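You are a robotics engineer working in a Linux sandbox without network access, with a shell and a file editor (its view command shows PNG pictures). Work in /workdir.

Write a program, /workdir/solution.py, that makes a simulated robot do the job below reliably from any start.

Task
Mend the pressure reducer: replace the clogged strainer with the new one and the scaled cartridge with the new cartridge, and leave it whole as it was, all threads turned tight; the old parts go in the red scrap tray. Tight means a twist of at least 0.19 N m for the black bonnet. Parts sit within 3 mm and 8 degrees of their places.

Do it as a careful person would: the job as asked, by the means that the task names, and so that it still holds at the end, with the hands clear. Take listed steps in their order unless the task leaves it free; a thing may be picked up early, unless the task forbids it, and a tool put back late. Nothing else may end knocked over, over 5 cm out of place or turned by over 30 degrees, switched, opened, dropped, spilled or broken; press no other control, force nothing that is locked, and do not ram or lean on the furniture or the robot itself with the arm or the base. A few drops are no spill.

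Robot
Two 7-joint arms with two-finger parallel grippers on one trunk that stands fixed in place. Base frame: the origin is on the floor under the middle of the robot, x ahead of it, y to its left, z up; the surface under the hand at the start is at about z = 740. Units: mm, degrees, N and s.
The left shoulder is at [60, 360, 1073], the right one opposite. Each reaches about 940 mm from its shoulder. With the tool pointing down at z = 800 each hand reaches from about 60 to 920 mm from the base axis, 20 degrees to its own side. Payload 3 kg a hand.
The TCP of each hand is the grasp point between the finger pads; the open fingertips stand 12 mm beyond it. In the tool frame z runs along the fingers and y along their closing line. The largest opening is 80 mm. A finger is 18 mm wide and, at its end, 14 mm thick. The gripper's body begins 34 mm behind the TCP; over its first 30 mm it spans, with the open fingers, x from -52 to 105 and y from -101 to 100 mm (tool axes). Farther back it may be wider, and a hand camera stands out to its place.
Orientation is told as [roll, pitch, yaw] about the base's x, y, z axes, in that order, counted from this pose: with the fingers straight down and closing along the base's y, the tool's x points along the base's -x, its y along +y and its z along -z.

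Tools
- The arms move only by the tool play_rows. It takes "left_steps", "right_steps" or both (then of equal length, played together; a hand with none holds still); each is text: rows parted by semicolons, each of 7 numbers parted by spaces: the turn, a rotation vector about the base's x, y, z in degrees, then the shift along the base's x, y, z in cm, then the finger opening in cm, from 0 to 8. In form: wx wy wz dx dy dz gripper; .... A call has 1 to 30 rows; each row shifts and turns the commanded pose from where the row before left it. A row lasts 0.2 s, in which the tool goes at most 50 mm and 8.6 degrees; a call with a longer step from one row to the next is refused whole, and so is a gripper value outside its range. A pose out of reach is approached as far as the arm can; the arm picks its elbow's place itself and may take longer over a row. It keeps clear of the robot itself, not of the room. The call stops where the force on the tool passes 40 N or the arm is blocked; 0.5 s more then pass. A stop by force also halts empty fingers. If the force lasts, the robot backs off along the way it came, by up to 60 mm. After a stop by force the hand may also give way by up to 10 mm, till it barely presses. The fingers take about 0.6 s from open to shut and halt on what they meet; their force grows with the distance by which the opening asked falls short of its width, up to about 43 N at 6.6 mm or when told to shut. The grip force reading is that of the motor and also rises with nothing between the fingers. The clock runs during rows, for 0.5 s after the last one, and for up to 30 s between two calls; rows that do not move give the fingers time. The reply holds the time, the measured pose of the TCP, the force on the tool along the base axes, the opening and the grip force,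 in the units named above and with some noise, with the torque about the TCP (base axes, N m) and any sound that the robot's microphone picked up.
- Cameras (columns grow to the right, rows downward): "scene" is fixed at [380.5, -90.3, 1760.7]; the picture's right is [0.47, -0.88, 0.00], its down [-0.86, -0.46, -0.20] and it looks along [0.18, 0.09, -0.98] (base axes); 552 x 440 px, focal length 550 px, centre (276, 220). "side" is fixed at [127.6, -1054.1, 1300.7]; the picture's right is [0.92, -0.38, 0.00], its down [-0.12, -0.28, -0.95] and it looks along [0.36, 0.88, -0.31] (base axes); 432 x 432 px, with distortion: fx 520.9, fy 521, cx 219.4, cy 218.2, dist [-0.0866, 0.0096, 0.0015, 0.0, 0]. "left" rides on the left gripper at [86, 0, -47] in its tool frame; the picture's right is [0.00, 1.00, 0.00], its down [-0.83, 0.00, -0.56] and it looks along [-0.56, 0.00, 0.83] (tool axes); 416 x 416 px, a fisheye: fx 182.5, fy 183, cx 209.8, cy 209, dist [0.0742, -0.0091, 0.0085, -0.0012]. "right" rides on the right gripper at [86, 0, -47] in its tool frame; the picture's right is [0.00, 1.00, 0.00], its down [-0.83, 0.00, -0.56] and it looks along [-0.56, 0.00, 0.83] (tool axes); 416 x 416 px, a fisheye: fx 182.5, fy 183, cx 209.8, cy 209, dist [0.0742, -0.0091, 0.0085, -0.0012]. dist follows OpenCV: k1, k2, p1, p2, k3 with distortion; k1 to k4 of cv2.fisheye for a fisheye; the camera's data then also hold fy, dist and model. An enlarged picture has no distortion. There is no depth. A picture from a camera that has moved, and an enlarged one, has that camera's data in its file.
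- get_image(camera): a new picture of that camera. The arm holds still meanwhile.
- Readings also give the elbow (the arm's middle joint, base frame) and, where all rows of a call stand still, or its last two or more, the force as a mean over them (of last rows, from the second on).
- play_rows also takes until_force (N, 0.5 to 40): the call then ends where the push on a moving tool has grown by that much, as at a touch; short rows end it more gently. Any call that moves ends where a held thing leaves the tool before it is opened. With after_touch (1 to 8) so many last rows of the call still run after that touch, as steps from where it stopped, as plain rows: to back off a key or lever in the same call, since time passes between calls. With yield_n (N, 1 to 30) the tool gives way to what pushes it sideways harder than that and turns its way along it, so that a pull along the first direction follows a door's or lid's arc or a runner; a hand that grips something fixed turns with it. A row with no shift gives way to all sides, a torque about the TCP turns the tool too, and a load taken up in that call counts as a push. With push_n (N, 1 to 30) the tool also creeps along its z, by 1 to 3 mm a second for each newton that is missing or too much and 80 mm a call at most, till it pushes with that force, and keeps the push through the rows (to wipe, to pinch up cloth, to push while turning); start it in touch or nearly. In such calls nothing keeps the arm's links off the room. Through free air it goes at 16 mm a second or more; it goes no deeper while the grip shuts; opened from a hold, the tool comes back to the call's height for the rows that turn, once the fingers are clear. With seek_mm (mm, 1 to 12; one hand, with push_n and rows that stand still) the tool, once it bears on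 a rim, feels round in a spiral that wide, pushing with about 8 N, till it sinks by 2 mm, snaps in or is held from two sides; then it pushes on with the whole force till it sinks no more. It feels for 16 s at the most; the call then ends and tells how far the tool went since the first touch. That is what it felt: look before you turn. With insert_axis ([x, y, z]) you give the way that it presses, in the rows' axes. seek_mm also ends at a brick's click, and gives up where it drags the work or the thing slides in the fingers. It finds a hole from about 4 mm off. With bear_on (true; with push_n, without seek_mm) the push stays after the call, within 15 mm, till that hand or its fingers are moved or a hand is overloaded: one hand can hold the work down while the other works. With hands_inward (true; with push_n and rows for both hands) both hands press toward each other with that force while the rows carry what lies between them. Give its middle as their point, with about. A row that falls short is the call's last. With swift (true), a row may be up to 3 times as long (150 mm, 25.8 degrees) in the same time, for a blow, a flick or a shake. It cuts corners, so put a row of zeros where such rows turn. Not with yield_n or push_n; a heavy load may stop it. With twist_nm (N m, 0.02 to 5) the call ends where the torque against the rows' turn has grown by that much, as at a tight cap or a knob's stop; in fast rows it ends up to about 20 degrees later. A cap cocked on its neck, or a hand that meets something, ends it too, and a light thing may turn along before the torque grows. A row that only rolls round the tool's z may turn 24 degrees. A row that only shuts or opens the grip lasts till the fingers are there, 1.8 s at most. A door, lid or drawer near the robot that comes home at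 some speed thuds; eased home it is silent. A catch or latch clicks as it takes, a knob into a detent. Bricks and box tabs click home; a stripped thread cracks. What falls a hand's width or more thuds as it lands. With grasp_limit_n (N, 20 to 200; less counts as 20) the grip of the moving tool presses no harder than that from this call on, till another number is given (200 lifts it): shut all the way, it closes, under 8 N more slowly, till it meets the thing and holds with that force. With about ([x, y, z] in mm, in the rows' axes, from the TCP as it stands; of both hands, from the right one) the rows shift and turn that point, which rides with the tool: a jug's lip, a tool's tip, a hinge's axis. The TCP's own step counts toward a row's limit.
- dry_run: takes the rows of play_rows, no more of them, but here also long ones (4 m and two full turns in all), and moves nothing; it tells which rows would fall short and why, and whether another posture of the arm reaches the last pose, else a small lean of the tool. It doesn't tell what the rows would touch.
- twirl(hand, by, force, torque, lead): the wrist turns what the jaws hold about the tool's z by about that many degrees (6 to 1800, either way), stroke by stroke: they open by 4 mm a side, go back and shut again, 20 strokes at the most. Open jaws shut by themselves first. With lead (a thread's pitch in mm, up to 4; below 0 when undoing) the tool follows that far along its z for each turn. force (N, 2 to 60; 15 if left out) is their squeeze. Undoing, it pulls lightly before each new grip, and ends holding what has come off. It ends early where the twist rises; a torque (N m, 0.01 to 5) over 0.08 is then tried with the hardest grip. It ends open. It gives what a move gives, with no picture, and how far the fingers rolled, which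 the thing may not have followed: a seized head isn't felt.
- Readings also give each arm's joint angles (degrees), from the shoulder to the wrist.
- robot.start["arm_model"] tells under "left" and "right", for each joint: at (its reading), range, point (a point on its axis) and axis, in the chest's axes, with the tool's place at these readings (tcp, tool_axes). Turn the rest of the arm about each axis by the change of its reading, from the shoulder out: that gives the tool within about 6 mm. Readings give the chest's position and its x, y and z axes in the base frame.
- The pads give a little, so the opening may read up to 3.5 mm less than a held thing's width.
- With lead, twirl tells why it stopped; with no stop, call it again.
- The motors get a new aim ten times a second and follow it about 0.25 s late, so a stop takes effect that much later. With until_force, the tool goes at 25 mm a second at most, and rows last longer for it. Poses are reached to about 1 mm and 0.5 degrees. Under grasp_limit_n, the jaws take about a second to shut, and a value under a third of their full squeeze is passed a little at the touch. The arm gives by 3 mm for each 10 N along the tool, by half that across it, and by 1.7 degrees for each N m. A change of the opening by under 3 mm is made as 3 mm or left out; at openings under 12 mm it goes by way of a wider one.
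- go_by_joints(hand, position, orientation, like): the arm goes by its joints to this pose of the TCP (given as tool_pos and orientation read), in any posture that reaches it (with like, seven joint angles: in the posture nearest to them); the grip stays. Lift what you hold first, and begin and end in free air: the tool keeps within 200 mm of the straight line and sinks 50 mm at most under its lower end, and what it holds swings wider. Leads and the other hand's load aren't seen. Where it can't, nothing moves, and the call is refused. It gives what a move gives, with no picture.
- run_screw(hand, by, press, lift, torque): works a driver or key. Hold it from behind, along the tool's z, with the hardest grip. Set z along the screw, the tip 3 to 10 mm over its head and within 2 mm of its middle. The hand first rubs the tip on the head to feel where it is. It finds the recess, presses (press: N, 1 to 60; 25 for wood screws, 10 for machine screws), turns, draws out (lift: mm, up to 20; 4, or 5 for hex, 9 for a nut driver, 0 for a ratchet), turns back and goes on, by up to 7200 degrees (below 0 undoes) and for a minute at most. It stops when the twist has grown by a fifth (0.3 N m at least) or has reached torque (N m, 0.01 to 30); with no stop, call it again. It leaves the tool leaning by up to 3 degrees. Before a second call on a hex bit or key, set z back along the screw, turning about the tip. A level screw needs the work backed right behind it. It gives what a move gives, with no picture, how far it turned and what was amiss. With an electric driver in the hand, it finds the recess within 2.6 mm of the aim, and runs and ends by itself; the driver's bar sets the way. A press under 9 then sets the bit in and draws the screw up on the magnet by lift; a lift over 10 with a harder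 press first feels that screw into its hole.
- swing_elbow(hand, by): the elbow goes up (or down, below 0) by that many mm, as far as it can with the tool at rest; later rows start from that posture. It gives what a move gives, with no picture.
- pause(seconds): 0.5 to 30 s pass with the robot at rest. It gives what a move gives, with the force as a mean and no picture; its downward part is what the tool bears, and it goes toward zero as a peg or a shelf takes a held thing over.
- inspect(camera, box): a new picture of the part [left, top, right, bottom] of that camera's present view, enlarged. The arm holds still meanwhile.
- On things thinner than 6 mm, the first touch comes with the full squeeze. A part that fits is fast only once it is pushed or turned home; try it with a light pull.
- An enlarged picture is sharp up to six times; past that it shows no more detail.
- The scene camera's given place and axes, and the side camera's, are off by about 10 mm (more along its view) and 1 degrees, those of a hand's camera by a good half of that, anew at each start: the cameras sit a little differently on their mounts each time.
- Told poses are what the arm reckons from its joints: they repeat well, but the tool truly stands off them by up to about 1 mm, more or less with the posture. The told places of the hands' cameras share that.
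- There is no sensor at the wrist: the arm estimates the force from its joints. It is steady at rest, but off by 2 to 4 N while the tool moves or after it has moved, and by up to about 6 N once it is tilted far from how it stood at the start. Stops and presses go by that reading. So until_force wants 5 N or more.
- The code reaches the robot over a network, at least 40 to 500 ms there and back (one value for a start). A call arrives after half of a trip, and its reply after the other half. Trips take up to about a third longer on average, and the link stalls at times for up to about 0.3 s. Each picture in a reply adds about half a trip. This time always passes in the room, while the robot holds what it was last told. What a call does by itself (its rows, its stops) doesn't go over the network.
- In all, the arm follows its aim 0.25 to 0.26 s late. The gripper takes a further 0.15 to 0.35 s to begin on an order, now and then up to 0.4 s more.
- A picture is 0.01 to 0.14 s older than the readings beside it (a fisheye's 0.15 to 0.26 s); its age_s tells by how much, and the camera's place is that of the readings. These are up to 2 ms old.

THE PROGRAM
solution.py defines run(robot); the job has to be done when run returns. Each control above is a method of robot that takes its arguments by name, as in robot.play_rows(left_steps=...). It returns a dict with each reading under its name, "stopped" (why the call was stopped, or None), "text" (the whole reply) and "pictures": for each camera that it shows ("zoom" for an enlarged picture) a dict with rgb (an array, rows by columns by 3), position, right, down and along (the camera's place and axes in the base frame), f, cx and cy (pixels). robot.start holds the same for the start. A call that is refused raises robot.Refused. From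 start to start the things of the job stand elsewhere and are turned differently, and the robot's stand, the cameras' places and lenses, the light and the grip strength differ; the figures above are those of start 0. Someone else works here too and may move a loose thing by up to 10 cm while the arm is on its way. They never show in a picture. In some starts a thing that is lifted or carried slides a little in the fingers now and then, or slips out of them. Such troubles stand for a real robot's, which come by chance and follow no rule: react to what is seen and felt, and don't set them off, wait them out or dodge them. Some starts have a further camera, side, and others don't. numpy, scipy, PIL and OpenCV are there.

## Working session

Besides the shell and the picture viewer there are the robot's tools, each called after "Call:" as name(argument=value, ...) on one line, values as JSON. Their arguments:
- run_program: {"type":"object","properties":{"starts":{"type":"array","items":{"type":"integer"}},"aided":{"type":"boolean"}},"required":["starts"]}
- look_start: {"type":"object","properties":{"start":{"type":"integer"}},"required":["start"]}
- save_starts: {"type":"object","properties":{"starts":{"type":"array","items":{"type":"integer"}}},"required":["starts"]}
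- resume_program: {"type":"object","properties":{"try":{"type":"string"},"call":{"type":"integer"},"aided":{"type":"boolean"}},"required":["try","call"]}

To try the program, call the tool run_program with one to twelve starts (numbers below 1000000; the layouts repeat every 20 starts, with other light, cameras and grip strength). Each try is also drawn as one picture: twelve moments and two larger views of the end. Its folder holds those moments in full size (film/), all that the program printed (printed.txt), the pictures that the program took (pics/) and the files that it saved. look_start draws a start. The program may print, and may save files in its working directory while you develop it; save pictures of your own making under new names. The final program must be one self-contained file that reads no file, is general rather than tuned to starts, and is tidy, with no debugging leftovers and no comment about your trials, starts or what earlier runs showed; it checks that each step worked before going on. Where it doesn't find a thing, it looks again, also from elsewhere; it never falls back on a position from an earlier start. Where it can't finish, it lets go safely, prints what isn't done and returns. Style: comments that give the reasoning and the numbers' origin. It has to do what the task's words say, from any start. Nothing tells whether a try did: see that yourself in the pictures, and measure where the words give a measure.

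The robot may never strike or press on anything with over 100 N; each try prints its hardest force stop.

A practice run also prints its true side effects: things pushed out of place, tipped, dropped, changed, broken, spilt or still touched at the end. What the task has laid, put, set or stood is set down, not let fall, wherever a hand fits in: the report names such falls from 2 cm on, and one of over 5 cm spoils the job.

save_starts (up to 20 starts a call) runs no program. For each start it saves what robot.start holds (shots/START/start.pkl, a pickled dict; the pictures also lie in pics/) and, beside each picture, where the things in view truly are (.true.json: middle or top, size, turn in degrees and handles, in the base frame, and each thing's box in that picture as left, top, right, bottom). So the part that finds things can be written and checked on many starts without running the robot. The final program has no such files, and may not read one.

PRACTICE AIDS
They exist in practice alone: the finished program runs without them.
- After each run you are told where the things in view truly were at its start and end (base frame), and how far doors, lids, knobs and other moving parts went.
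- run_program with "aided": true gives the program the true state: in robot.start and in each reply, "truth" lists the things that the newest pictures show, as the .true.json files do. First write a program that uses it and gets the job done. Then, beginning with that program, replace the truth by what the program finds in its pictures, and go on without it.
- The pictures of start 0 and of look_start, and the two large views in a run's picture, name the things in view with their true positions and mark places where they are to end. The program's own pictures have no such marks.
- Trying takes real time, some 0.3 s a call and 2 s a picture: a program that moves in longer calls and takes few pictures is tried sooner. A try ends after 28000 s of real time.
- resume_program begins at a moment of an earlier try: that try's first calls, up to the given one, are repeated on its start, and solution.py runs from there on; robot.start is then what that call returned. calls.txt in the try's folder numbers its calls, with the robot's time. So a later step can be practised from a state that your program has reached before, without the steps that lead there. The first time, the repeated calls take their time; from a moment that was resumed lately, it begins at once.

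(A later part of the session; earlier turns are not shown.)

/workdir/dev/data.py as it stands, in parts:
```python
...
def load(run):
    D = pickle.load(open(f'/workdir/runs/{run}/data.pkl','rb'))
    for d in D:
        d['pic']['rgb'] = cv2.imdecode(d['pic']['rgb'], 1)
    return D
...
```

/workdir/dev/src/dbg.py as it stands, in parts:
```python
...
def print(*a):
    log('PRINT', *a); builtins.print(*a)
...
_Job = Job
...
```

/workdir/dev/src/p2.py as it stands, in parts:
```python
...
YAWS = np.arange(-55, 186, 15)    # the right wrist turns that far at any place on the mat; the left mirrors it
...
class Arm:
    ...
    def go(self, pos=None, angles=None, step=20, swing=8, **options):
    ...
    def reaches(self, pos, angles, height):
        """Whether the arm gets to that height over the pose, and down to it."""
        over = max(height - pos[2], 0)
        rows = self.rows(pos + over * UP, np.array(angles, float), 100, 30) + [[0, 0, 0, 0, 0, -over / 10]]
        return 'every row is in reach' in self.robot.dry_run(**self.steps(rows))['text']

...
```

```bash
cd /workdir; cat dev/src/p1.py | sed -n 330,640p; cat dev/src/dbg.py dev/src/x3.py dev/build.sh
```

```text
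class View:
    """A picture with its camera, corrected by the mount's shift and turn (camera axes)."""

    def __init__(self, picture, mount, hand, mat):
        self.picture, self.hand, self.mat = picture, hand, mat
        self.told = np.column_stack([picture['right'], picture['down'], picture['along']])
        self.eye = picture['position'] + self.told @ mount[:3]
        self.rot = self.told @ turn(mount[3:])
        self.rgb = picture['rgb'].astype(np.float32)
        self.maps = {}

    def project(self, points):
        lens = self.picture
        x, y, z = np.moveaxis((points - self.eye) @ self.rot, -1, 0)
        if lens.get('model') == 'fisheye':
            r = np.maximum(np.hypot(x, y), 1e-9)
            off_axis = np.minimum(np.arctan2(r, z), math.pi / 2)
            scale = off_axis * np.polyval([*lens['dist'][::-1], 1], off_axis ** 2) / r
        else:
            scale = 1 / np.maximum(z, 1)
        return np.stack([lens['f'] * x * scale + lens['cx'] - 0.5,
                         lens.get('fy', lens['f']) * y * scale + lens['cy'] - 0.5], -1)

    def sees(self, points, others):
        """Which points are in the picture, with neither the hand nor one of the others in front."""
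        uv = self.project(points)
        size = np.array(self.rgb.shape[1::-1])
        seen = np.all((uv > 3) & (uv < size - 4), axis=-1)
        if self.picture.get('model') == 'fisheye':
            seen &= np.linalg.norm(uv - size / 2, axis=-1) < size[0] / 2 - 4
        steps = np.concatenate([np.arange(0.5, 8, 0.5), np.arange(8, 90, 2), np.arange(90, 330, 6)])
        toward = self.eye - points
        reach = np.minimum(steps, np.linalg.norm(toward, axis=1, keepdims=True))
        rays = points[:, None] + unit(toward)[:, None] * reach[..., None]
        for other in [*others, self.hand]:
            seen[seen] = ~other.inside(rays[seen]).any(1)
        return seen

    def colour(self, name):
        """How well each pixel fits this colour, from 0 to 1. The 6 keeps dark grain from counting."""
        if 'tones' not in self.maps:
            tone = np.log((cv2.GaussianBlur(self.rgb, (0, 0), 0.6) + 6) / (self.mat + 6)).astype(np.float32)
            self.maps['tones'] = tone[..., 0] - tone[..., 1], tone[..., 2] - tone[..., 1], tone.max(2)
        if name not in self.maps:
            fits = [[np.clip(0.5 + np.minimum(tone - low, high - tone) / ramp, 0, 1)
                     for tone, (low, high), ramp in zip(self.maps['tones'], ranges, (0.1, 0.15, 0.5))]
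                    for ranges in COLOURS[name]]
            self.maps[name] = np.min(fits, 1).max(0)
        return self.maps[name]

    def edge_map(self, blur):
        """Each pixel's edge as a vector at twice its angle. Its length levels off at 1, and the
        slopes are those of log colour, so that a faint rim in the shade counts like a bright one."""
        if blur not in self.maps:
            tone = cv2.GaussianBlur(np.log(self.rgb + 25), (0, 0), blur)
            dx, dy = (cv2.Sobel(tone, cv2.CV_32F, *way, scale=blur / 8) for way in ((1, 0), (0, 1)))
            size = np.sqrt((dx * dx + dy * dy).sum(2))
            doubled = np.dstack([(dx * dx - dy * dy).sum(2), (2 * dx * dy).sum(2)])
            self.maps[blur] = doubled / (size * (size + 0.04) + 1e-9)[..., None]
        return self.maps[blur]

    def outline(self, body, others, step):
        """The body's visible edge points, as pixels, normals, and the pixels' answer to a nudge."""
        points, tangents = body.solid.edges((self.eye - body.foot) @ body.rot, step)
        points = body.foot + points @ body.rot.T
        seen = self.sees(points, [body, *others])
        points, uv = points[seen], self.project(points[seen])
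        along = unit(self.project(points + 0.1 * tangents[seen] @ body.rot.T) - uv)
        moves = [*np.eye(3), *(np.radians(np.cross(way, points - body.centre)) for way in body.rot.T[:2])]
        answer = np.stack([(self.project(points + 0.1 * move) - uv) / 0.1 for move in moves], -1)
        return uv, np.column_stack([along[:, 1], -along[:, 0]]), answer

    def nearest_edges(self, uv, normals, reach):
        """How far along its normal each pixel is from a like edge, and how clear that edge is."""
        if 'soft' not in self.maps:
            self.maps['soft'] = cv2.GaussianBlur(np.sqrt(self.rgb), (0, 0), 0.8)
        steps = np.arange(-reach - 1, reach + 1.01, 0.5)
        line = uv[:, None] + steps[:, None] * normals[:, None]
        tones = sample(self.maps['soft'], line)
        slope = np.linalg.norm(tones[:, 2:] - tones[:, :-2], axis=2)
        before, here, after = slope[:, :-2], slope[:, 1:-1], slope[:, 2:]
        likeness = (sample(self.edge_map(1), line[:, 2:-2]) * doubled(normals)[:, None]).sum(2)
        merit = np.maximum(likeness, 0) * ((here >= before) & (here > after))
        best = np.arange(len(uv)), np.argmax(merit * np.exp(-(steps[2:-2] / reach) ** 2), 1)
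        vertex = 0.25 * (before - after)[best] / np.minimum((before - 2 * here + after)[best], -1e-6)
        return steps[2:-2][best[1]] + np.clip(vertex, -0.25, 0.25), merit[best]

    def likeness(self, body, others):
        """The share of the body's visible skin that has its colour, in the worst of its colours.
        None if too little of it shows to tell."""
        every = len(body.solid.skin) // 700 + 1
        points, paint = body.skin(every), body.solid.paint[::every]
        seen = self.sees(points, [body, *others])
        shares = [sample(self.colour(c), self.project(points[seen & (paint == c)])).mean()
                  for c in body.solid.colours if np.sum(seen & (paint == c)) >= 12]
        return min(shares) if shares else None


def doubled(normals):
    x, y = normals.T
    return np.column_stack([x * x - y * y, 2 * x * y]).astype(np.float32)


def edge_scores(edge_map, uv, normals, answer, shifts):
    """How well an outline lies on like edges after each of the shifts."""
    places = uv + (shifts @ answer.reshape(-1, 3).T).reshape(len(shifts), -1, 2)
    return (sample(edge_map, places) * doubled(normals)).sum(2).mean(1)


def best_of(fits):
    return max(fits, key=lambda result: result[1])


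def refine(view, body, others, guess, span, tilt, reaches):
    """Draws the outline onto the nearest edges (Gauss-Newton), with a weak pull towards the guess.
    Gives the body and the share of its outline that then lies on an edge."""
    stiffness = np.diag([0, 0, 0, tilt ** -2, tilt ** -2])
    stiffness[:3, :3] = np.linalg.inv(span @ span.T)
    for reach in reaches:
        uv, normals, answer = view.outline(body, others, 1.5)
        if len(uv) < 30:
            return body, 0
        off, merit = view.nearest_edges(uv, normals, reach)
        slopes = (normals[:, :, None] * answer).sum(1)
        tipped = np.degrees(np.cross(body.axis, guess.axis) @ body.rot[:, :2])
        pull = np.concatenate([guess.centre - body.centre, tipped])
        change = np.zeros(5)
        for _ in range(5):
            # Neighbouring points err alike, so each counts for a third; far ones hardly count.
            weight = merit / 3 / (1 + (3 * (off - slopes @ change) / reach) ** 2) ** 2
            change = np.linalg.solve(slopes.T @ (slopes * weight[:, None]) + stiffness,
                                     slopes.T @ (weight * off) + stiffness @ pull)
        body = body.nudged(change)
    return body, np.mean(merit * np.exp(-0.5 * (off - slopes @ change) ** 2))


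def search(view, guess, others, span, tilt):
    """Slides the outline over the picture, and refines the three best places."""
    uv, normals, answer = view.outline(guess, others, 2.5)
    if len(uv) < 20:
        return guess, 0
    answer = answer[:, :, :3] @ span
    slopes = (normals[:, :, None] * answer).sum(1)
    # The search is spaced by what shows: finely across the view, coarsely along it.
    power, ways = np.linalg.eigh(slopes.T @ slopes / len(uv))
    pixels = np.sqrt(np.maximum(power, 1e-9))
    spacing = 1.3
    while np.prod(2 * (pixels // spacing) + 1) > 9000:
        spacing *= 1.15
    offsets = lattice(*(np.arange(-n, n + 1) * spacing for n in pixels // spacing))
    offsets = offsets[np.linalg.norm(offsets / pixels, axis=1) <= 1]
    shifts = offsets / pixels @ ways.T
    scores = edge_scores(view.edge_map(1 if spacing < 2 else 2), uv, normals, answer, shifts)
    reaches = (3, 2, 1.5, 1.5) if tilt < 1 else (5, 4, 3, 2, 1.5, 1.5)
    found = []
    for _ in range(3):
        best = np.argmax(scores)
        start = guess.nudged(np.concatenate([span @ shifts[best], [0, 0]]))
        found.append(refine(view, start, others, guess, span, tilt, reaches))
        scores[np.linalg.norm(offsets - offsets[best], axis=1) < 1.9 * spacing] = -1
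    return best_of(found)


def fit(view, guess, others, span, tilt=0.01):
    """The body near the guess that suits the picture best, and how well (0 to 1).

    span holds the half axes of the room to search, tilt is how far it may lean from the guess.
    """
    def merit(found):
        # A coil's turn and its distance can make up for each other; of like fits the one nearest the guess wins.
        return found[1] - 0.05 * np.sum(np.linalg.solve(span, found[0].centre - guess.centre) ** 2)

    fits = [search(view, guess.shaped(guise), others, span, tilt) for guise in guess.solid.guises]
    body, score = max(fits, key=merit)
    body, score = body.shaped(guess.solid), score / body.solid.CLARITY
    # Edges alone can be had from clutter; the colours must be right too, in half of it at least.
    return body, score * min(1, 2 * (view.likeness(body, others) or 0))


def colour_scores(view, solid, centres, axis):
    """How much the picture looks like the solid with this axis, at each of the centres."""
    toward = unit(view.eye - centres)
    cosine = np.clip(toward @ axis, -1, 1)
    along = unit(axis - cosine[:, None] * toward + [1e-6, 0, 0])
    uv = view.project(centres)
    ways = np.stack([view.project(centres + way) - uv for way in (along, np.cross(toward, along))], 1)
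    polars = 10 * np.round(np.degrees(np.arccos(cosine)) / 10).astype(int)
    scores = np.zeros(len(centres))
    for polar in np.unique(polars):
        these = polars == polar
        for colour, places, weight in solid.template(polar):
            scores[these] += weight * sample(view.colour(colour), uv[these, None] + places @ ways[these]).sum(1)
    return scores


def suggestions(view, part, ground, axes, count):
    """The likeliest places by colour alone, a radius apart, of the part resting on the points of ground."""
    solid = part.solid
    size = view.picture['f'] * solid.radius / np.linalg.norm(view.eye - ground, axis=1).min()
    nearby = cv2.blur(view.colour(part.key), (int(2 * size) + 1,) * 2)
    rows = []
    for axis in axes:
        centres = ground + UP * solid.rest(axis)
        centres = centres[sample(nearby, view.project(centres)) > 0.04]
        scores = colour_scores(view, solid, centres, axis)
        rows.append(np.column_stack([scores, centres, np.tile(axis, (len(centres), 1))]))
    rows = np.vstack(rows)
    bodies = []
    while len(bodies) < count and np.any(rows[:, 0] > 0.25):
        best = rows[np.argmax(rows[:, 0])]
        bodies.append(Body.about(solid, best[1:4], best[4:]))
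        rows = rows[np.linalg.norm((rows - best)[:, 1:3], axis=1) > solid.radius]
    return bodies


def identify(view, guess, others):
    """Like fit, for a part that may lie any way round near the guess.

    Colour tells the place for each axis, but hardly the axis. So all that it doesn't rule out are
    tried against blurred edges, and the best four, with the upright one, are fitted.
    """
    solid = guess.solid
    wide, near = np.linspace(-1, 1, 9) * max(12, solid.height / 4), np.linspace(-6, 6, 9)
    ground, shifts = guess.centre - UP * solid.rest(guess.axis) + lattice(wide, wide, [0]), lattice(near, near, [0])

    def exposure(points):
        # In plain view over a third of the rims shows. A sliver of them would suit anything.
        return min(1, 4 * len(points) * 3 / (2 * math.pi * solid.rz[:, 0].sum()))

    colours = np.array([colour_scores(view, solid, ground + UP * solid.rest(axis), axis) for axis in MANY_AXES])
    rated = []
    for axis, scores in zip(MANY_AXES, colours):
        if scores.max() > colours.max() - 0.2 or axis is UP:
            body = Body.about(solid, ground[np.argmax(scores)] + UP * solid.rest(axis), axis)
            uv, normals, answer = view.outline(body.shaped(solid.guises[0]), others, 3)
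            if len(uv) > 12:
                edges = edge_scores(view.edge_map(3), uv, normals, answer[:, :, :3], shifts) * exposure(uv)
                rated.append((edges.max() + 0.3 * scores.max(), body.carried(np.eye(3), shifts[np.argmax(edges)])))
    starts = []
    for _, body in sorted(rated, key=lambda entry: -entry[0]):
        if body.tilt == 0 or len(starts) < 4 and all(angle(body.axis, other.axis) > 9 for other in starts):
            starts.append(body)

    def fitted(start, span):
        body, score = fit(view, start, others, np.diag(span), 6)
        return body, score * exposure(view.outline(body, others, 3)[0])

    found = [fitted(start, (4, 4, 6)) for start in (guess, *starts)]
    return best_of([*found, fitted(best_of(found)[0], (2, 2, 2))])


def mat_colour(picture):
    """The middle colour of all that is plainly green (hue 80 to 170 degrees), or None if that is little."""
    green = cv2.inRange(cv2.cvtColor(picture['rgb'], cv2.COLOR_RGB2HSV), (40, 40, 30), (85, 255, 255)) > 0
    return np.median(picture['rgb'][green], 0) if green.mean() > 0.03 else None


def calibrate(sightings):
    """The camera's mount and a point's place, from sightings of that point in many postures."""
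    def misfit(unknowns):
        mount, place = unknowns[:6], unknowns[6:]
        # The task puts the mount some 6 mm and 0.6 degrees off, and more along the view.
        errors = [mount / [3, 3, 10, 0.5, 0.5, 0.5]]
        for view, seen in sightings:
            eye = view.picture['position'] + view.told @ mount[:3]
            error = (place - eye) @ view.told @ turn(mount[3:]) - (seen - view.eye) @ view.rot
            errors.append(error / (0.4 + (np.linalg.norm(seen - eye) / 300) ** 2 * np.array([0.3, 0.3, 1.5])))
        return np.concatenate(errors)

    unknowns = optimize.least_squares(misfit, [0] * 6 + list(sightings[-1][1]), loss='soft_l1', f_scale=2).x
    return unknowns[:6], unknowns[6:]


class Tray(namedtuple('Tray', 'centre heading')):
    def inside(self, points):
        """Whether the points lie in its walls."""
        return (abs(within(points, *self, TRAY_HALF) - 3) < 3) & (points[..., 2] < self.centre[2] + TRAY_HEIGHT)


def fit_tray(view, ground, others):
    """The tray over the reddest part of the ground, or None if that isn't shaped like it."""
    rim = ground + UP * TRAY_HEIGHT
    red = sample(view.colour('red'), view.project(rim))
    middle = rim.reshape(-1, 3)[np.argmax(cv2.blur(red, (21, 21)))]
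    near = np.linalg.norm(rim - middle, axis=-1) < 100
    near[near] = view.sees(rim[near], others)
    rim, red = rim[near], red[near]
    below = (rim - view.eye) / (view.eye[2] - middle[2])

    def covered(place):
        # Sight lines are followed from the rim down to the foot, which is 5 mm smaller all round.
        depth = [within(rim + below * TRAY_HEIGHT * share, [*place[:2], 0], place[2], TRAY_HALF - 5 * share)
                 for share in (0, 0.5, 1)]
        return np.clip(0.5 + np.max(depth, 0) / 6, 0, 1)

    if len(red) < 800:
        return None
    place = min((optimize.least_squares(lambda place: covered(place) - red, [*middle[:2], heading])
                 for heading in (10, 55, 100, 145)), key=lambda result: result.cost).x
    if abs(covered(place) - red).sum() < 0.35 * covered(place).sum():
        return Tray(np.array([*place[:2], middle[2] - TRAY_HEIGHT]), place[2])
    return None


# ---- development only
import pickle, builtins, time, traceback
np.set_printoptions(suppress=True)
_log = open('log.txt', 'w')
_data = []
_truth = {}
_state = {}
TN = {'bonnet': 'black bonnet', 'spring': 'red valve spring', 'spring plate': 'brass spring plate', 'slip ring': 'yellow slip ring',
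      'old cartridge': 'scaled cartridge', 'old strainer': 'clogged strainer', 'new strainer': 'new strainer', 'new cartridge': 'new cartridge'}
def log(*a):
    builtins.print('%6.1f' % _state.get('t', 0), *[np.round(x, 1) if isinstance(x, np.ndarray) else round(x, 2) if isinstance(x, float) else x for x in a], file=_log, flush=True)
def print(*a):
    log('PRINT', *a); builtins.print(*a)
class Spy:
    def __init__(s, robot):
        s._r = robot; s.start = robot.start; s.Refused = robot.Refused; s.note(robot.start)
    def note(s, r):
        _state['t'] = r.get('time', _state.get('t', 0))
        for t in r.get('truth', []) or []: _truth[t['name']] = t
    def __getattr__(s, k):
        f = getattr(s._r, k)
        def call(**kw):
            r = f(**kw); s.note(r)
            if k in ('play_rows', 'pause'):
                extra = [e for e in r['text'].split('chest axes')[1].split('\n')[1:] if 'stops so far' not in e]
                sd = _state['job'].arm.side
                if extra: log('     >>', r[sd + '_tool_pos'], r[sd + '_orientation'], r[sd + '_finger_gap'], r[sd + '_wrist_force'], [e[:110] for e in extra])
            if k == 'dry_run' and 'every row' not in r['text']: log('     dry', r['text'][:120])
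            return r
        return call
def _wrap(cls, name, after=None, before=None):
    f = getattr(cls, name)
    def g(self, *a, **k):
        if before: before(self, *a, **k)
        t0 = time.process_time()
        r = f(self, *a, **k)
        _state['cpu'] = time.process_time() - t0
        if after: after(self, r, *a, **k)
        return r
    setattr(cls, name, g)
def _keep(job, view, pic):
    p = dict(pic); p['rgb'] = cv2.imencode('.png', p['rgb'])[1]
    a = job.arm
    _data.append(dict(tag=_state.get('tag', ''), t=_state.get('t'), pic=p, pos=a.pos.copy(), rot=a.rot.copy(), gap=float(a.gap), truth=dict(_truth), mount=a.mount.copy(), mat=a.mat, side=a.side,
                      things={n: (b.foot, b.axis) for n, b in job.things.items()}, held=job.held, carried=(job.carried().foot, job.carried().axis) if job.held else None, fits=[]))
    view.index = len(_data) - 1
_wrap(Scene, 'view', _keep)
_fit = fit
def fit(view, guess, others, span, tilt=0.01):
    b, sc = _fit(view, guess, others, span, tilt)
    if not hasattr(view, 'index'): return b, sc
    n = [k for k, p in PARTS.items() if p.solid is guess.solid] or ['valve']
    t = _truth.get(TN.get(n[0]))
    if _state.get('quiet'): return b, sc
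    return _note(view, guess, b, sc, 'fit')
_identify = identify
def identify(view, guess, others):
    _state['quiet'] = True
    try: b, sc = _identify(view, guess, others)
    finally: _state['quiet'] = False
    return _note(view, guess, b, sc, 'idn')
def _note(view, guess, b, sc, what):
    n = [k for k, p in PARTS.items() if p.solid is guess.solid] or ['valve']
    t = _truth.get(TN.get(n[0]))
    log('    %s #%d' % (what, view.index), n[0], 'sc', float(sc), 'foot', b.foot, 'tilt', round(b.tilt, 1), *(('hd', round(math.degrees(math.atan2(b.axis[1], b.axis[0])))) if b.tilt > 12 else ()), 'shift', b.centre - guess.centre,
        *(('err', b.centre - t['centre'], t['tilt']) if t else ()))
    _data[view.index]['fits'].append((n[0], guess.foot, guess.axis, b.foot, b.axis, sc))
    return b, sc
for _n in ('pick', 'find', 'park', 'scrap', 'fit', 'feel_bench', 'tighten', 'unscrew', 'release', 'recover', 'lower', 'find_tray', 'confirm', 'recheck', 'shove'):
    def _b(job, *a, _n=_n):
        _state['tag'] = '%s %s' % ('find' if _n == 'confirm' else _n, a[0] if a and isinstance(a[0], str) else job.held); log(_state['tag'].upper() if _n in ('pick', 'find', 'recover') else '  confirm' if _n == 'confirm' else '  ' + _state['tag'], job.arm.side[0], job.arm.pos, job.arm.angles, float(job.arm.gap))
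    _wrap(Job, _n, before=_b)
_wrap(Job, 'parking_place', lambda job, r: log('  spot', r[0] - job.bench.centre, r[1].angles, 'cpu', _state['cpu']))
_wrap(Job, 'find', lambda job, r, n, reg: log('  found', r, 'cpu', _state['cpu']))
_wrap(Job, 'find_tray', lambda job, r: log('  tray', job.bench.tray.centre, float(job.bench.tray.heading % 180), *((_truth['scrap']['top'], (_truth['scrap']['yaw'] + 90) % 180) if 'scrap' in _truth else ())))
_wrap(Job, 'survey', lambda job, r: log('SURVEY', job.bench.centre, 'mount', np.round(job.right.mount, 2).tolist(), np.round(job.left.mount, 2).tolist(), 'pipes', job.bench.pipe_heading))
_wrap(Job, 'lower', lambda job, r, *a: log('  short by', float(r)))
_wrap(Job, 'choose', lambda job, r, poses, room, shape: r and log('    chose', r.pos, r.angles, 'cost', float(r.cost), 'clear', room.clearance(r.pos + shape @ attitude(r.angles).T)))
_wrap(Job, 'plan_pick', lambda job, r, n: r[0] != n and log('  PLAN', r[0]))
_wrap(Arm, 'unwind', before=lambda arm: abs(arm.joints[4]) > 90 and log('  UNWIND', arm.joints))
_wrap(Arm, 'go', lambda arm, r, *a, **k: log('      twist', float(arm.torque[2])) if k.get('swing') == 3 else None)
_mend = Job.mend
def mend(self):
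    try: _mend(self)
    except (GiveUp, Trouble): raise
    except Exception: log(traceback.format_exc()); raise
Job.mend = mend
_run = run
_Job = Job
def Job(robot):
    _state['job'] = _Job(robot); return _state['job']
def run(robot):
    try:
        _run(Spy(robot))
    except Exception:
        log(traceback.format_exc()); builtins.print(traceback.format_exc()[-600:])
    finally:
        j = _state['job']
        pickle.dump(_data, open('data.pkl', 'wb'))
        if j.bench: pickle.dump(dict(centre=j.bench.centre, bare=j.bench.mat & ~j.bench.clutter, heights=j.bench.room(j.things.values()).grown[..., 0]), open('bench.pkl', 'wb'))
        for n, t in TN.items():
            if t in _truth: log('END', n, _truth[t]['centre'], _truth[t]['tilt'])

# lets held parts fall now and then, behind the program's back, to practise the recovery
_Spy = Spy
class Spy(_Spy):
    def __init__(s, robot):
        _Spy.__init__(s, robot)
        s.rng = np.random.default_rng(int(abs(robot.start['right_tool_pos'][0]) * 10) + SEED); s.count = 0
    def __getattr__(s, k):
        f = _Spy.__getattr__(s, k)
        if k != 'play_rows': return f
        def call(**kw):
            job = _state['job']; key = job.arm.side + '_steps'
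            rows = [r.split() for r in kw[key].split(';')] if key in kw else []
            if job.held and len(kw) == 1 and len(rows) > 5 and _state['tag'].split()[0] in ('park', 'fit', 'scrap') and s.count < MOST and s.rng.random() < RATE:
                n = int(s.rng.integers(2, len(rows) - 1)); s.count += 1
                f(**{key: '; '.join(' '.join(r) for r in rows[:n])})
                f(**{key: '0 0 0 0 0 0 %.2f' % min(8, job.width / 10 + 1.6)})
                r = dict(f(**{key: '0 0 0 0 0 0 %s' % rows[0][6]}))
                log('SLIP!', job.held, r[job.arm.side + '_tool_pos'])
                r['stopped'] = 'the held thing left the tool'
                return r
            return f(**kw)
        return call
SEED, RATE, MOST = 1, 0.1, 3
#!/bin/sh
cd /workdir/dev/src
if [ "$1" = clean ]; then cat p1.py p2.py > /workdir/solution.py; else cat p1.py p2.py dbg.py $1 > /workdir/solution.py; fi
cat p1.py p2.py > /workdir/dev/sol.py
python -m py_compile /workdir/solution.py && python -m pyflakes /workdir/dev/sol.py 2>/dev/null
```

```bash
cd /workdir; cat runs/042_start2369/printed.txt | head -20; sed -n 120,200p runs/042_start2369/calls.txt | cut -c1-160
```

```text
Trouble: stopped in row 9 (right hand): the held thing left the tool
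Trouble: it is not where it was
Stopped: it keeps going wrong. Not done: take off the spring plate, take off the spring, take off the slip ring, scrap the old cartridge, scrap the old strainer, fit the new strainer, fit the new cartridge, fit the slip ring, fit the spring, fit the spring plate, fit the bonnet, tighten the bonnet
120 217.9 s play_rows
121 224.5 s play_rows
122 224.7 s get_image
123 224.9 s inspect
124 226.6 s play_rows
125 228.7 s play_rows
126 228.8 s inspect
127 230.3 s play_rows
128 231.6 s play_rows
129 233.1 s play_rows
130 233.2 s inspect
131 233.8 s dry_run
132 235.1 s play_rows
133 237.0 s play_rows
134 237.1 s get_image
135 237.4 s inspect
136 238.7 s play_rows
137 242.0 s play_rows
138 243.4 s play_rows
139 243.9 s dry_run
140 245.2 s play_rows
141 248.7 s play_rows
142 253.3 s play_rows
143 255.9 s pause
144 257.0 s play_rows
145 258.6 s play_rows
146 258.8 s get_image
147 259.4 s inspect
148 262.6 s inspect
149 265.9 s dry_run
150 267.2 s play_rows
151 270.3 s play_rows
152 270.4 s inspect
153 274.1 s dry_run
154 275.2 s play_rows
155 277.4 s play_rows
156 277.6 s inspect
157 290.9 s dry_run
158 292.9 s play_rows
159 297.5 s play_rows
160 297.7 s get_image
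161 297.9 s inspect
162 299.2 s play_rows
163 302.5 s play_rows
164 303.7 s play_rows
165 310.6 s dry_run
166 313.1 s play_rows
167 316.4 s play_rows
168 320.5 s play_rows
169 320.6 s get_image
170 320.8 s inspect
171 322.3 s play_rows
172 324.4 s play_rows
173 324.5 s inspect
174 325.7 s play_rows
175 327.0 s play_rows
176 328.5 s play_rows
177 328.6 s inspect
178 332.5 s play_rows
179 334.4 s go_by_joints
180 334.6 s dry_run
181 339.2 s play_rows
182 342.8 s play_rows
183 342.9 s get_image
184 343.1 s inspect
185 344.5 s play_rows
186 347.7 s play_rows
187 349.0 s play_rows
188 356.1 s dry_run
189 357.4 s play_rows
190 359.0 s play_rows
191 359.2 s get_image
192 359.4 s inspect
193 361.0 s play_rows
194 363.1 s play_rows
195 363.2 s inspect
196 364.5 s play_rows
197 365.8 s play_rows
198 367.2 s play_rows
199 367.4 s inspect
200 367.8 s get_image
```

```bash
cd /workdir; cat dev/src/x1.py dev/src/x2.py; ls runs/042_start2369 runs/042_start2369/pics | head -40; dev/build.sh
```

```text
def run(robot):
    robot = Spy(robot)
    job = Job(robot); arm = job.arm
    job.survey()
    c = job.bench.centre
    room = job.bench.room(job.things.values())
    bare, whole, _ = job.bench.mat()
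    free = ndimage.distance_transform_edt(bare)
    free[np.linalg.norm(job.bench.ground - c, axis=-1) > 170] = 0
    spot = job.bench.ground.reshape(-1, 3)[np.argmax(free)]
    for op in (0, 15, 37, 52, 80, 0):
        arm.opening = op
        cl, pos, ang = job.ranked([(spot + 12 * UP, np.array([0, 0, y])) for y in YAWS], room, 80)[0]
        job.travel(pos + 10 * UP, ang)
        log('hover err', arm.pos - arm.aim)
        r = arm.go(pos - 4 * UP, step=1, until_force=5)
        log('touch', op, r, arm.pos, 'level', float(c[2]))
        r = robot.pause(seconds=0.5); log(r['right_tool_pos'], r['right_wrist_force'])
        arm.go(arm.pos + 10 * UP)
    r = robot.play_rows(right_steps='0 0 0 0 0 -1.5 0', until_force=5); log(r['text'][-700:]); arm.read(r); arm.stay()
    job.travel(c + (0, 0, 250), [0, 0, 65])
    def ok(pos, ang):
        rows, at, rot = arm.rows(pos + 60 * UP, np.array(ang, float), 100, 30)
        rows = rows[:-1] + [[0, 0, 0, 0, 0, -6]]
        t = robot._r.dry_run(**arm.steps(rows))['text']
        return t
    shown = 0
    for nm, off, pitches in (('valve', (0, 0, 100), (-90, -70, -45, 45, 70)), ('near right', (-90, -120, 25), (-20, 45)), ('far right', (130, -120, 25), (-20, 45)), ('far left', (130, 130, 25), (-20, 45)), ('near left', (-90, 150, 25), (-20, 45))):
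        for p in pitches:
            row = ''
            for yaw in range(-120, 241, 20):
                t = ok(c + off, [0, p, yaw]); g = 'every row is in reach' in t
                row += '#' if g else '.'
                if not g and shown < 4 and yaw in (0, 180): log(t); shown += 1
            log('%-10s %4d %s' % (nm, p, row))

# drop every part on purpose and photograph it where it lands
def run(robot):
    spy = Spy(robot); job = Job(spy)
    rng = np.random.default_rng(int(abs(robot.start['right_tool_pos'][0]) * 10))
    def shots(name):
        for k in range(4):
            c = np.array(_truth[TN[name]]['centre'], float)
            if c[2] < 700: return
            pos, ang = [(job.bench.centre + VANTAGES[0], [0, 0, 0]), (np.array([c[0] + 40, c[1], 930]), [0, 0, 0]),
                        (np.array([c[0], c[1], 880]), [0, 0, rng.uniform(-50, 180)]), (np.array([c[0], c[1], 880]), [0, 0, rng.uniform(-50, 180)])][k]
            job.travel(pos, ang)
            _state['tag'] = 'shot %s' % name
            job.wide()
            c = np.array(_truth[TN[name]]['centre'], float)
            job.zoom(Body.about(PARTS[name].solid, c + rng.normal(0, 3, 3), UP))
        log('LANDED', name, _truth[TN[name]])
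        job.things[name] = Body.about(PARTS[name].solid, c, UP)
        if _truth[TN[name]]['tilt'] > 10: job.things[name] = Body.about(PARTS[name].solid, c, direction(90, 0))
    try:
        job.survey()
        for name in ['new cartridge', 'new strainer', 'bonnet', 'spring plate', 'spring', 'slip ring', 'old cartridge', 'old strainer']:
            try:
                job.pick(name)
                if name == 'bonnet': job.unscrew()
                spot, pose = job.parking_place()
                job.bring_over(pose)
                job.arm.go(job.arm.aim + UP * rng.uniform(35, 90))
                job.arm.go(angles=job.arm.aim_angles + [0, rng.choice([12, 25, 40]), 0])
                job.arm.grip(opening_for(name)); job.held = None
                job.arm.read(spy.pause(seconds=3))
                job.wide()
                shots(name)
            except Trouble as t:
                log('TROUBLE', t); job.held = None; job.arm.grip(70); job.arm.go(job.arm.aim + 50 * UP); job.wide()
    except Exception:
        log(traceback.format_exc()); builtins.print(traceback.format_exc()[-600:])
    finally:
        pickle.dump(_data, open('data.pkl', 'wb'))
        pickle.dump(vars(job.bench), open('benchall.pkl', 'wb')) if not setattr(job.bench, 'tray', tuple(job.bench.tray)) else 0
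runs/042_start2369:
calls.txt
film
film.png
pics
printed.txt
solution.py

runs/042_start2369/pics:
000_left.json
000_left.png
000_right.json
000_right.png
000_scene.json
000_scene.png
000_side.json
000_side.png
004_left.json
004_left.png
005_zoom.json
005_zoom.png
007_zoom.json
007_zoom.png
010_zoom.json
010_zoom.png
012_zoom.json
012_zoom.png
015_zoom.json
015_zoom.png
017_zoom.json
017_zoom.png
019_zoom.json
019_zoom.png
022_zoom.json
022_zoom.png
025_zoom.json
025_zoom.png
031_right.json
031_right.png
032_zoom.json
```

Call:
run_program(starts=[2369], aided=true)

```text
start 2369: the program ran to its end; ended at 705 s after 448 calls; force stops 0; side effects: none; picture: runs/043_start2369/film.png
truly, at the start (base frame, mm): new strainer middle [586.0, 120.0, 759.0], turned -27.0 degrees; new cartridge middle [369.0, -102.0, 769.0], turned 83.0 degrees; black bonnet middle [485.0, 65.0, 857.0], turned -90.0 degrees; scrap top [482.0, 239.0, 744.0], turned -97.0 degrees; pressure reducer leaflet middle [759.0, 46.0, 873.0], turned -95.0 degrees; bright copper tee middle [397.0, 386.0, 749.0], turned 175.0 degrees; red-handled ball valve middle [454.0, 449.0, 765.0], turned -84.0 degrees; red scrap tray middle [482.0, 239.0, 754.0], turned -97.0 degrees; long cut tube middle [542.0, 360.0, 754.0], turned 0.0 degrees; long cut tube middle [590.0, 360.0, 754.0], turned 0.0 degrees; bright end cap middle [402.0, 495.0, 747.0], turned 90.0 degrees
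truly, at the end (base frame, mm): new strainer middle [485.0, 65.0, 803.0], turned -26.0 degrees; new cartridge middle [485.0, 65.0, 818.0], turned 83.0 degrees; black bonnet middle [485.0, 65.0, 857.0], turned 34.0 degrees; clogged strainer middle [505.0, 234.0, 763.0], turned -105.0 degrees; scaled cartridge middle [458.0, 242.0, 773.0], turned -90.0 degrees; scrap top [482.0, 239.0, 744.0], turned -97.0 degrees; red scrap tray middle [482.0, 239.0, 754.0], turned -97.0 degrees; long cut tube middle [542.0, 360.0, 754.0], turned 0.0 degrees; long cut tube middle [590.0, 360.0, 754.0], turned 0.0 degrees; long cut tube middle [638.0, 360.0, 754.0], turned 0.0 degrees; bright copper tee middle [397.0, 386.0, 749.0], turned 175.0 degrees; red-handled ball valve middle [454.0, 449.0, 765.0], turned -84.0 degrees; pressure reducer leaflet middle [759.0, 46.0, 873.0], turned -95.0 degrees; bright end cap middle [402.0, 495.0, 747.0], turned 90.0 degrees; bright end cap middle [394.0, 550.0, 747.0], turned 90.0 degrees; bright copper elbow middle [467.0, 556.0, 749.0], turned 155.0 degrees
The bonnet sinks no more and bears a twist of 0.47 N m.
Done.
```

```bash
cd /workdir; python - <<'E'
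import json,glob,numpy as np,os
from scipy.spatial.transform import Rotation
np.set_printoptions(suppress=True,precision=1)
DOWN=np.diag([-1.,1,-1])
cam=np.column_stack([[0,1,0],[-0.83,0,-0.56],[-0.56,0,0.83]])
for f in sorted(glob.glob('runs/042_start2369/pics/*_right.json')):
    j=json.load(open(f)); n=int(os.path.basename(f)[:3])
    if n<120: continue
    R=np.column_stack([j['right'],j['down'],j['along']])@np.linalg.inv(cam)
    pos=np.array(j['position'])-R@[86,0,-47]
    print(n,pos,Rotation.from_matrix(R@DOWN).as_euler('xyz',degrees=True))
E
grep -n "SURVEY\|spot\|END" runs/043_start2369/log.txt; ls runs/042_start2369/pics | wc -l
```

```text
152 [580.  -31.8 825.1] [  0.1  -0.1 125. ]
165 [484.1  64.3 934.9] [  0.1  -0.1 124.9]
178 [500.6 -79.5 831.1] [ 0.1 -0.2 80.2]
194 [520.  -82.8 800.2] [-0.  -0.4 -8.2]
204 [395.6 -11.2 767.9] [ -0.2 -23.8  35. ]
219 [402.   -7.  799.5] [-0.3 -0.  33.9]
228 [394.6 -10.9 768. ] [ -0.2 -22.8  34.8]
238 [397.2 -10.3 800.9] [  0.  -21.5  35.1]
248 [404.8 -10.7 799.5] [-0.1 -0.2 48.3]
257 [395.1 -11.  767.4] [ -0.1 -24.1  35. ]
271 [401.7  -0.  799.3] [-0.2 -0.  35.1]
280 [395.2 -10.5 768. ] [ -0.3 -22.4  35.4]
289 [394.5 -10.1 800.7] [  0.1 -22.   34.7]
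299 [400.5  -5.8 798.9] [ 0.1 -0.1 25.2]
307 [394.4 -10.7 767.1] [ -0.1 -23.7  34.9]
321 [405.  -10.6 799.1] [-0.3 -0.2 35. ]
331 [395.  -11.  767.7] [  0.1 -23.4  35. ]
342 [ 400.3 -480.9 1149.3] [ 0.  -0.3 -0.1]
353 [399.5  -3.2 799.6] [ 0.2 -0.2 34. ]
362 [394.3 -11.3 767.5] [  0.  -23.6  34.9]
373 [ 399.6 -481.  1148.9] [ 0.2 -0.3  0.1]
384 [399.9  -0.4 800.5] [-0.3  0.  24.9]
392 [394.3 -11.4 767.9] [ -0.1 -23.5  34.8]
407 [402.1  -6.8 799.3] [-0.2 -0.2 34.9]
415 [395.3 -10.3 767.4] [  0.1 -22.2  35.1]
425 [395.9 -11.4 800.1] [ -0.2 -23.9  35.2]
434 [401.9  -8.3 799.4] [-0.1 -0.1 34. ]
443 [394.7 -11.9 767.1] [  0.1 -23.9  34.9]
456 [401.6  -6.  800. ] [ 0.1 -0.2 34.8]
464 [394.  -12.  767.7] [ -0.1 -22.6  35.1]
478 [404.9  -5.5 800. ] [ 0.  -0.3 32.9]
483 [404.6  -5.4 829.7] [ 0.  -0.3 32.9]
492 [403.1  -7.  799.9] [ 0.1 -0.1 34.3]
501 [394.2 -11.4 767.8] [ -0.  -23.8  35. ]
514 [401.6  -7.4 800. ] [-0.1 -0.2 35.4]
522 [394.5 -11.7 767.7] [ -0.3 -22.1  35.1]
537 [396.2  -9.  800.2] [-0.  -0.1 36.1]
545 [395.  -11.1 767.8] [ -0.1 -22.   35. ]
555 [383.9 -17.7 800.5] [ -0.  -22.   34.9]
564 [389.3 -14.  799.9] [ 0.2 -0.4 33.8]
572 [395.3 -11.6 767.5] [  0.2 -24.   34.8]
586 [401.1  -6.7 800. ] [-0.2 -0.2 35.5]
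594 [394.5 -11.5 767.2] [  0.2 -22.4  35. ]
607 [401.2  -7.8 799.6] [-0.  -0.3 33.6]
617 [396.  257.5 767.3] [  0.  -23.3   5.3]
626 [385.7 256.  801.4] [ -0.1 -23.8   5.3]
635 [394.9 257.3 800.5] [-0.1 -0.2  5.1]
645 [394.8 -10.7 768.3] [ -0.3 -23.7  35.2]
658 [401.6  -7.6 799.4] [ 0.1 -0.1 35.8]
666 [394.4 -11.4 767.6] [  0.1 -22.2  34.9]
681 [398.8  -9.5 800.3] [ 0.1  0.  37.1]
689 [395.  -11.6 767.6] [  0.1 -23.7  34.8]
698 [395.6 -12.7 800.7] [ -0.3 -24.   35.4]
708 [401.2  -7.7 799.8] [ 0.2 -0.2 33. ]
717 [394.6 -10.5 767.2] [  0.  -23.9  34.9]
730 [401.4  -6.2 799.6] [-0.1 -0.3 35. ]
738 [395.1 -10.8 767.7] [  0.  -22.6  34.8]
747 [387.2 -16.8 800.9] [  0.  -23.8  34.9]
759 [396.6 -15.2 799.3] [-0.  -0.1 44.4]
768 [394.6 -10.4 767.3] [ -0.1 -23.9  35.1]
782 [401.7  -7.  799.9] [-0.3 -0.1 35.6]
791 [395.4 -10.7 767.6] [ -0.1 -22.5  35.1]
37: 126.0 SURVEY [484.9  64.8 740.4] mount [1.8, -6.37, -2.62, 0.32, 0.3, -0.01] [1.61, -2.01, -6.08, 0.36, 0.08, -0.22] pipes 89
45: 205.6   spot [ 96. -96.   0.] [  0.   0. 125.] cpu 0.54
57: 236.9   spot [  16. -144.    0.] [ 0.  0. 80.] cpu 0.28
69: 267.6   spot [112. -16.   0.] [ 0.  0. 35.] cpu 0.28
81: 299.8   spot [-96. -64.   0.] [ 0.  0. 35.] cpu 0.28
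220: 705.3 END bonnet [485.0, 65.0, 857.0] 0
221: 705.3 END spring [485.0, 65.0, 852.0] 0
222: 705.3 END spring plate [486.0, 65.0, 876.0] 0
223: 705.3 END slip ring [485.0, 66.0, 833.0] 0
224: 705.3 END old cartridge [458.0, 242.0, 773.0] 0
225: 705.3 END old strainer [505.0, 234.0, 763.0] 0
226: 705.3 END new strainer [485.0, 65.0, 803.0] 0
227: 705.3 END new cartridge [485.0, 65.0, 818.0] 0
472
```

```bash
cd /workdir; cat > dev/src/x6.py <<'E'

def run(robot):
    job = _Job(robot); arm = job.arm
    job.left.go(job.left.rest, [0, 0, 0], step=35)
    arm.go([520, -30, 900], [0, 0, 60])
    builtins.print('yaws', YAWS)
    for x, y in ((400, -150), (400, 100), (520, -50), (640, -150), (640, 100), (520, 250)):
        for p in (-25, 30, 48):
            builtins.print(x, y, '%3d' % p, ''.join('#' if arm.reaches(np.array([x, y, 758.]), [0, p, yaw], 867) else '.' for yaw in YAWS))
E
dev/build.sh x6.py
```

```text
(no output)
```

Call:
run_program(starts=[2369], aided=true)

```text
start 2369: the program ran to its end; ended at 51 s after 308 calls; force stops 0; side effects: none; picture: runs/044_start2369/film.png
truly, at the start (base frame, mm): new strainer middle [586.0, 120.0, 759.0], turned -27.0 degrees; new cartridge middle [369.0, -102.0, 769.0], turned 83.0 degrees; black bonnet middle [485.0, 65.0, 857.0], turned -90.0 degrees; scrap top [482.0, 239.0, 744.0], turned -97.0 degrees; pressure reducer leaflet middle [759.0, 46.0, 873.0], turned -95.0 degrees; bright copper tee middle [397.0, 386.0, 749.0], turned 175.0 degrees; red-handled ball valve middle [454.0, 449.0, 765.0], turned -84.0 degrees; red scrap tray middle [482.0, 239.0, 754.0], turned -97.0 degrees; long cut tube middle [542.0, 360.0, 754.0], turned 0.0 degrees; long cut tube middle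 [590.0, 360.0, 754.0], turned 0.0 degrees; bright end cap middle [402.0, 495.0, 747.0], turned 90.0 degrees
truly, at the end (base frame, mm): new strainer middle [586.0, 120.0, 759.0], turned -27.0 degrees; new cartridge middle [369.0, -102.0, 769.0], turned 83.0 degrees; black bonnet middle [485.0, 65.0, 857.0], turned -90.0 degrees; scrap top [482.0, 239.0, 744.0], turned -97.0 degrees; pressure reducer leaflet middle [759.0, 46.0, 873.0], turned -95.0 degrees; red scrap tray middle [482.0, 239.0, 754.0], turned -97.0 degrees; red-handled ball valve middle [454.0, 449.0, 765.0], turned -84.0 degrees; bright end cap middle [402.0, 495.0, 747.0], turned 90.0 degrees; bright end cap middle [394.0, 550.0, 747.0], turned 90.0 degrees; bright copper tee middle [397.0, 386.0, 749.0], turned 175.0 degrees; bright copper elbow middle [467.0, 556.0, 749.0], turned 155.0 degrees; long cut tube middle [542.0, 360.0, 754.0], turned 0.0 degrees; bright end cap middle [400.0, 605.0, 747.0], turned 90.0 degrees; long cut tube middle [590.0, 360.0, 754.0], turned 0.0 degrees; blue-handled ball valve middle [434.0, 662.0, 765.0], turned -98.0 degrees; long cut tube middle [638.0, 360.0, 754.0], turned 0.0 degrees
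yaws [-55 -40 -25 -10   5  20  35  50  65  80  95 110 125 140 155 170 185]
400 -150 -25 #################
400 -150  30 #################
400 -150  48 #################
400 100 -25 #################
400 100  30 #################
400 100  48 #################
520 -50 -25 #################
520 -50  30 #################
520 -50  48 #################
640 -150 -25 #################
640 -150  30 #################
640 -150  48 #################
640 100 -25 ###############..
640 100  30 ###........######
640 100  48 ##..........#####
520 250 -25 ###############..
520 250  30 ###..........####
520 250  48 ##...........####
```

```bash
cd /workdir; dev/build.sh clean; cat runs/044*/printed.txt; sed -n 1,40p dev/g4.py
```

```text
yaws [-55 -40 -25 -10   5  20  35  50  65  80  95 110 125 140 155 170 185]
400 -150 -25 #################
400 -150  30 #################
400 -150  48 #################
400 100 -25 #################
400 100  30 #################
400 100  48 #################
520 -50 -25 #################
520 -50  30 #################
520 -50  48 #################
640 -150 -25 #################
640 -150  30 #################
640 -150  48 #################
640 100 -25 ###############..
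640 100  30 ###........######
640 100  48 ##..........#####
520 250 -25 ###############..
520 250  30 ###..........####
520 250  48 ##...........####
import sys,pickle
from sol import *
import sol
for run,name in (('027_start9','spring plate'),('027_start3','spring plate'),('027_start4','spring')):
    b=pickle.load(open(f'/workdir/runs/{run}/bench.pkl','rb')); d=pickle.load(open(f'/workdir/runs/{run}/data.pkl','rb'))[-1]
    c=b['centre']; H=(b['heights']-c[2]).astype(np.float32)
    corner=c+[-400,-400,0]
    body=Body(PARTS[name].solid,*d['things'][name])
    whole=Room(corner,H.copy())
    im=cv2.applyColorMap(np.clip(H*2.5,0,255).astype(np.uint8),cv2.COLORMAP_JET)[::-1,::-1]
    cv2.imwrite(f'/tmp/h_{run}.png',cv2.resize(im[30:170,30:170],None,fx=3,fy=3,interpolation=0))
    sk=body.skin(5); cells=Room.cells(sk,corner,H.shape); H2=H.copy()
    H2[cells]=np.where(H2[cells]<=sk[:,2].max()-c[2]+.1,6*(within(sk,c,90,BASE_HALF)>-2),H2[cells])
    room=Room(corner,H2)
    print(run,body.centre.round(),body.tilt,'rise',room.rise(body.skin(23))[0],'grasps',len(list(ranked(grasps(name,body),room,hand_shape(opening_for(name))))),len(grasps(name,body)),'shoves',len(list(itertools.islice(shoves(name,body,room,whole),100))))
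cv2.imwrite('/tmp/a.png',np.hstack([cv2.imread(f'/tmp/h_027_start{s}.png') for s in (9,3,4)]))
```

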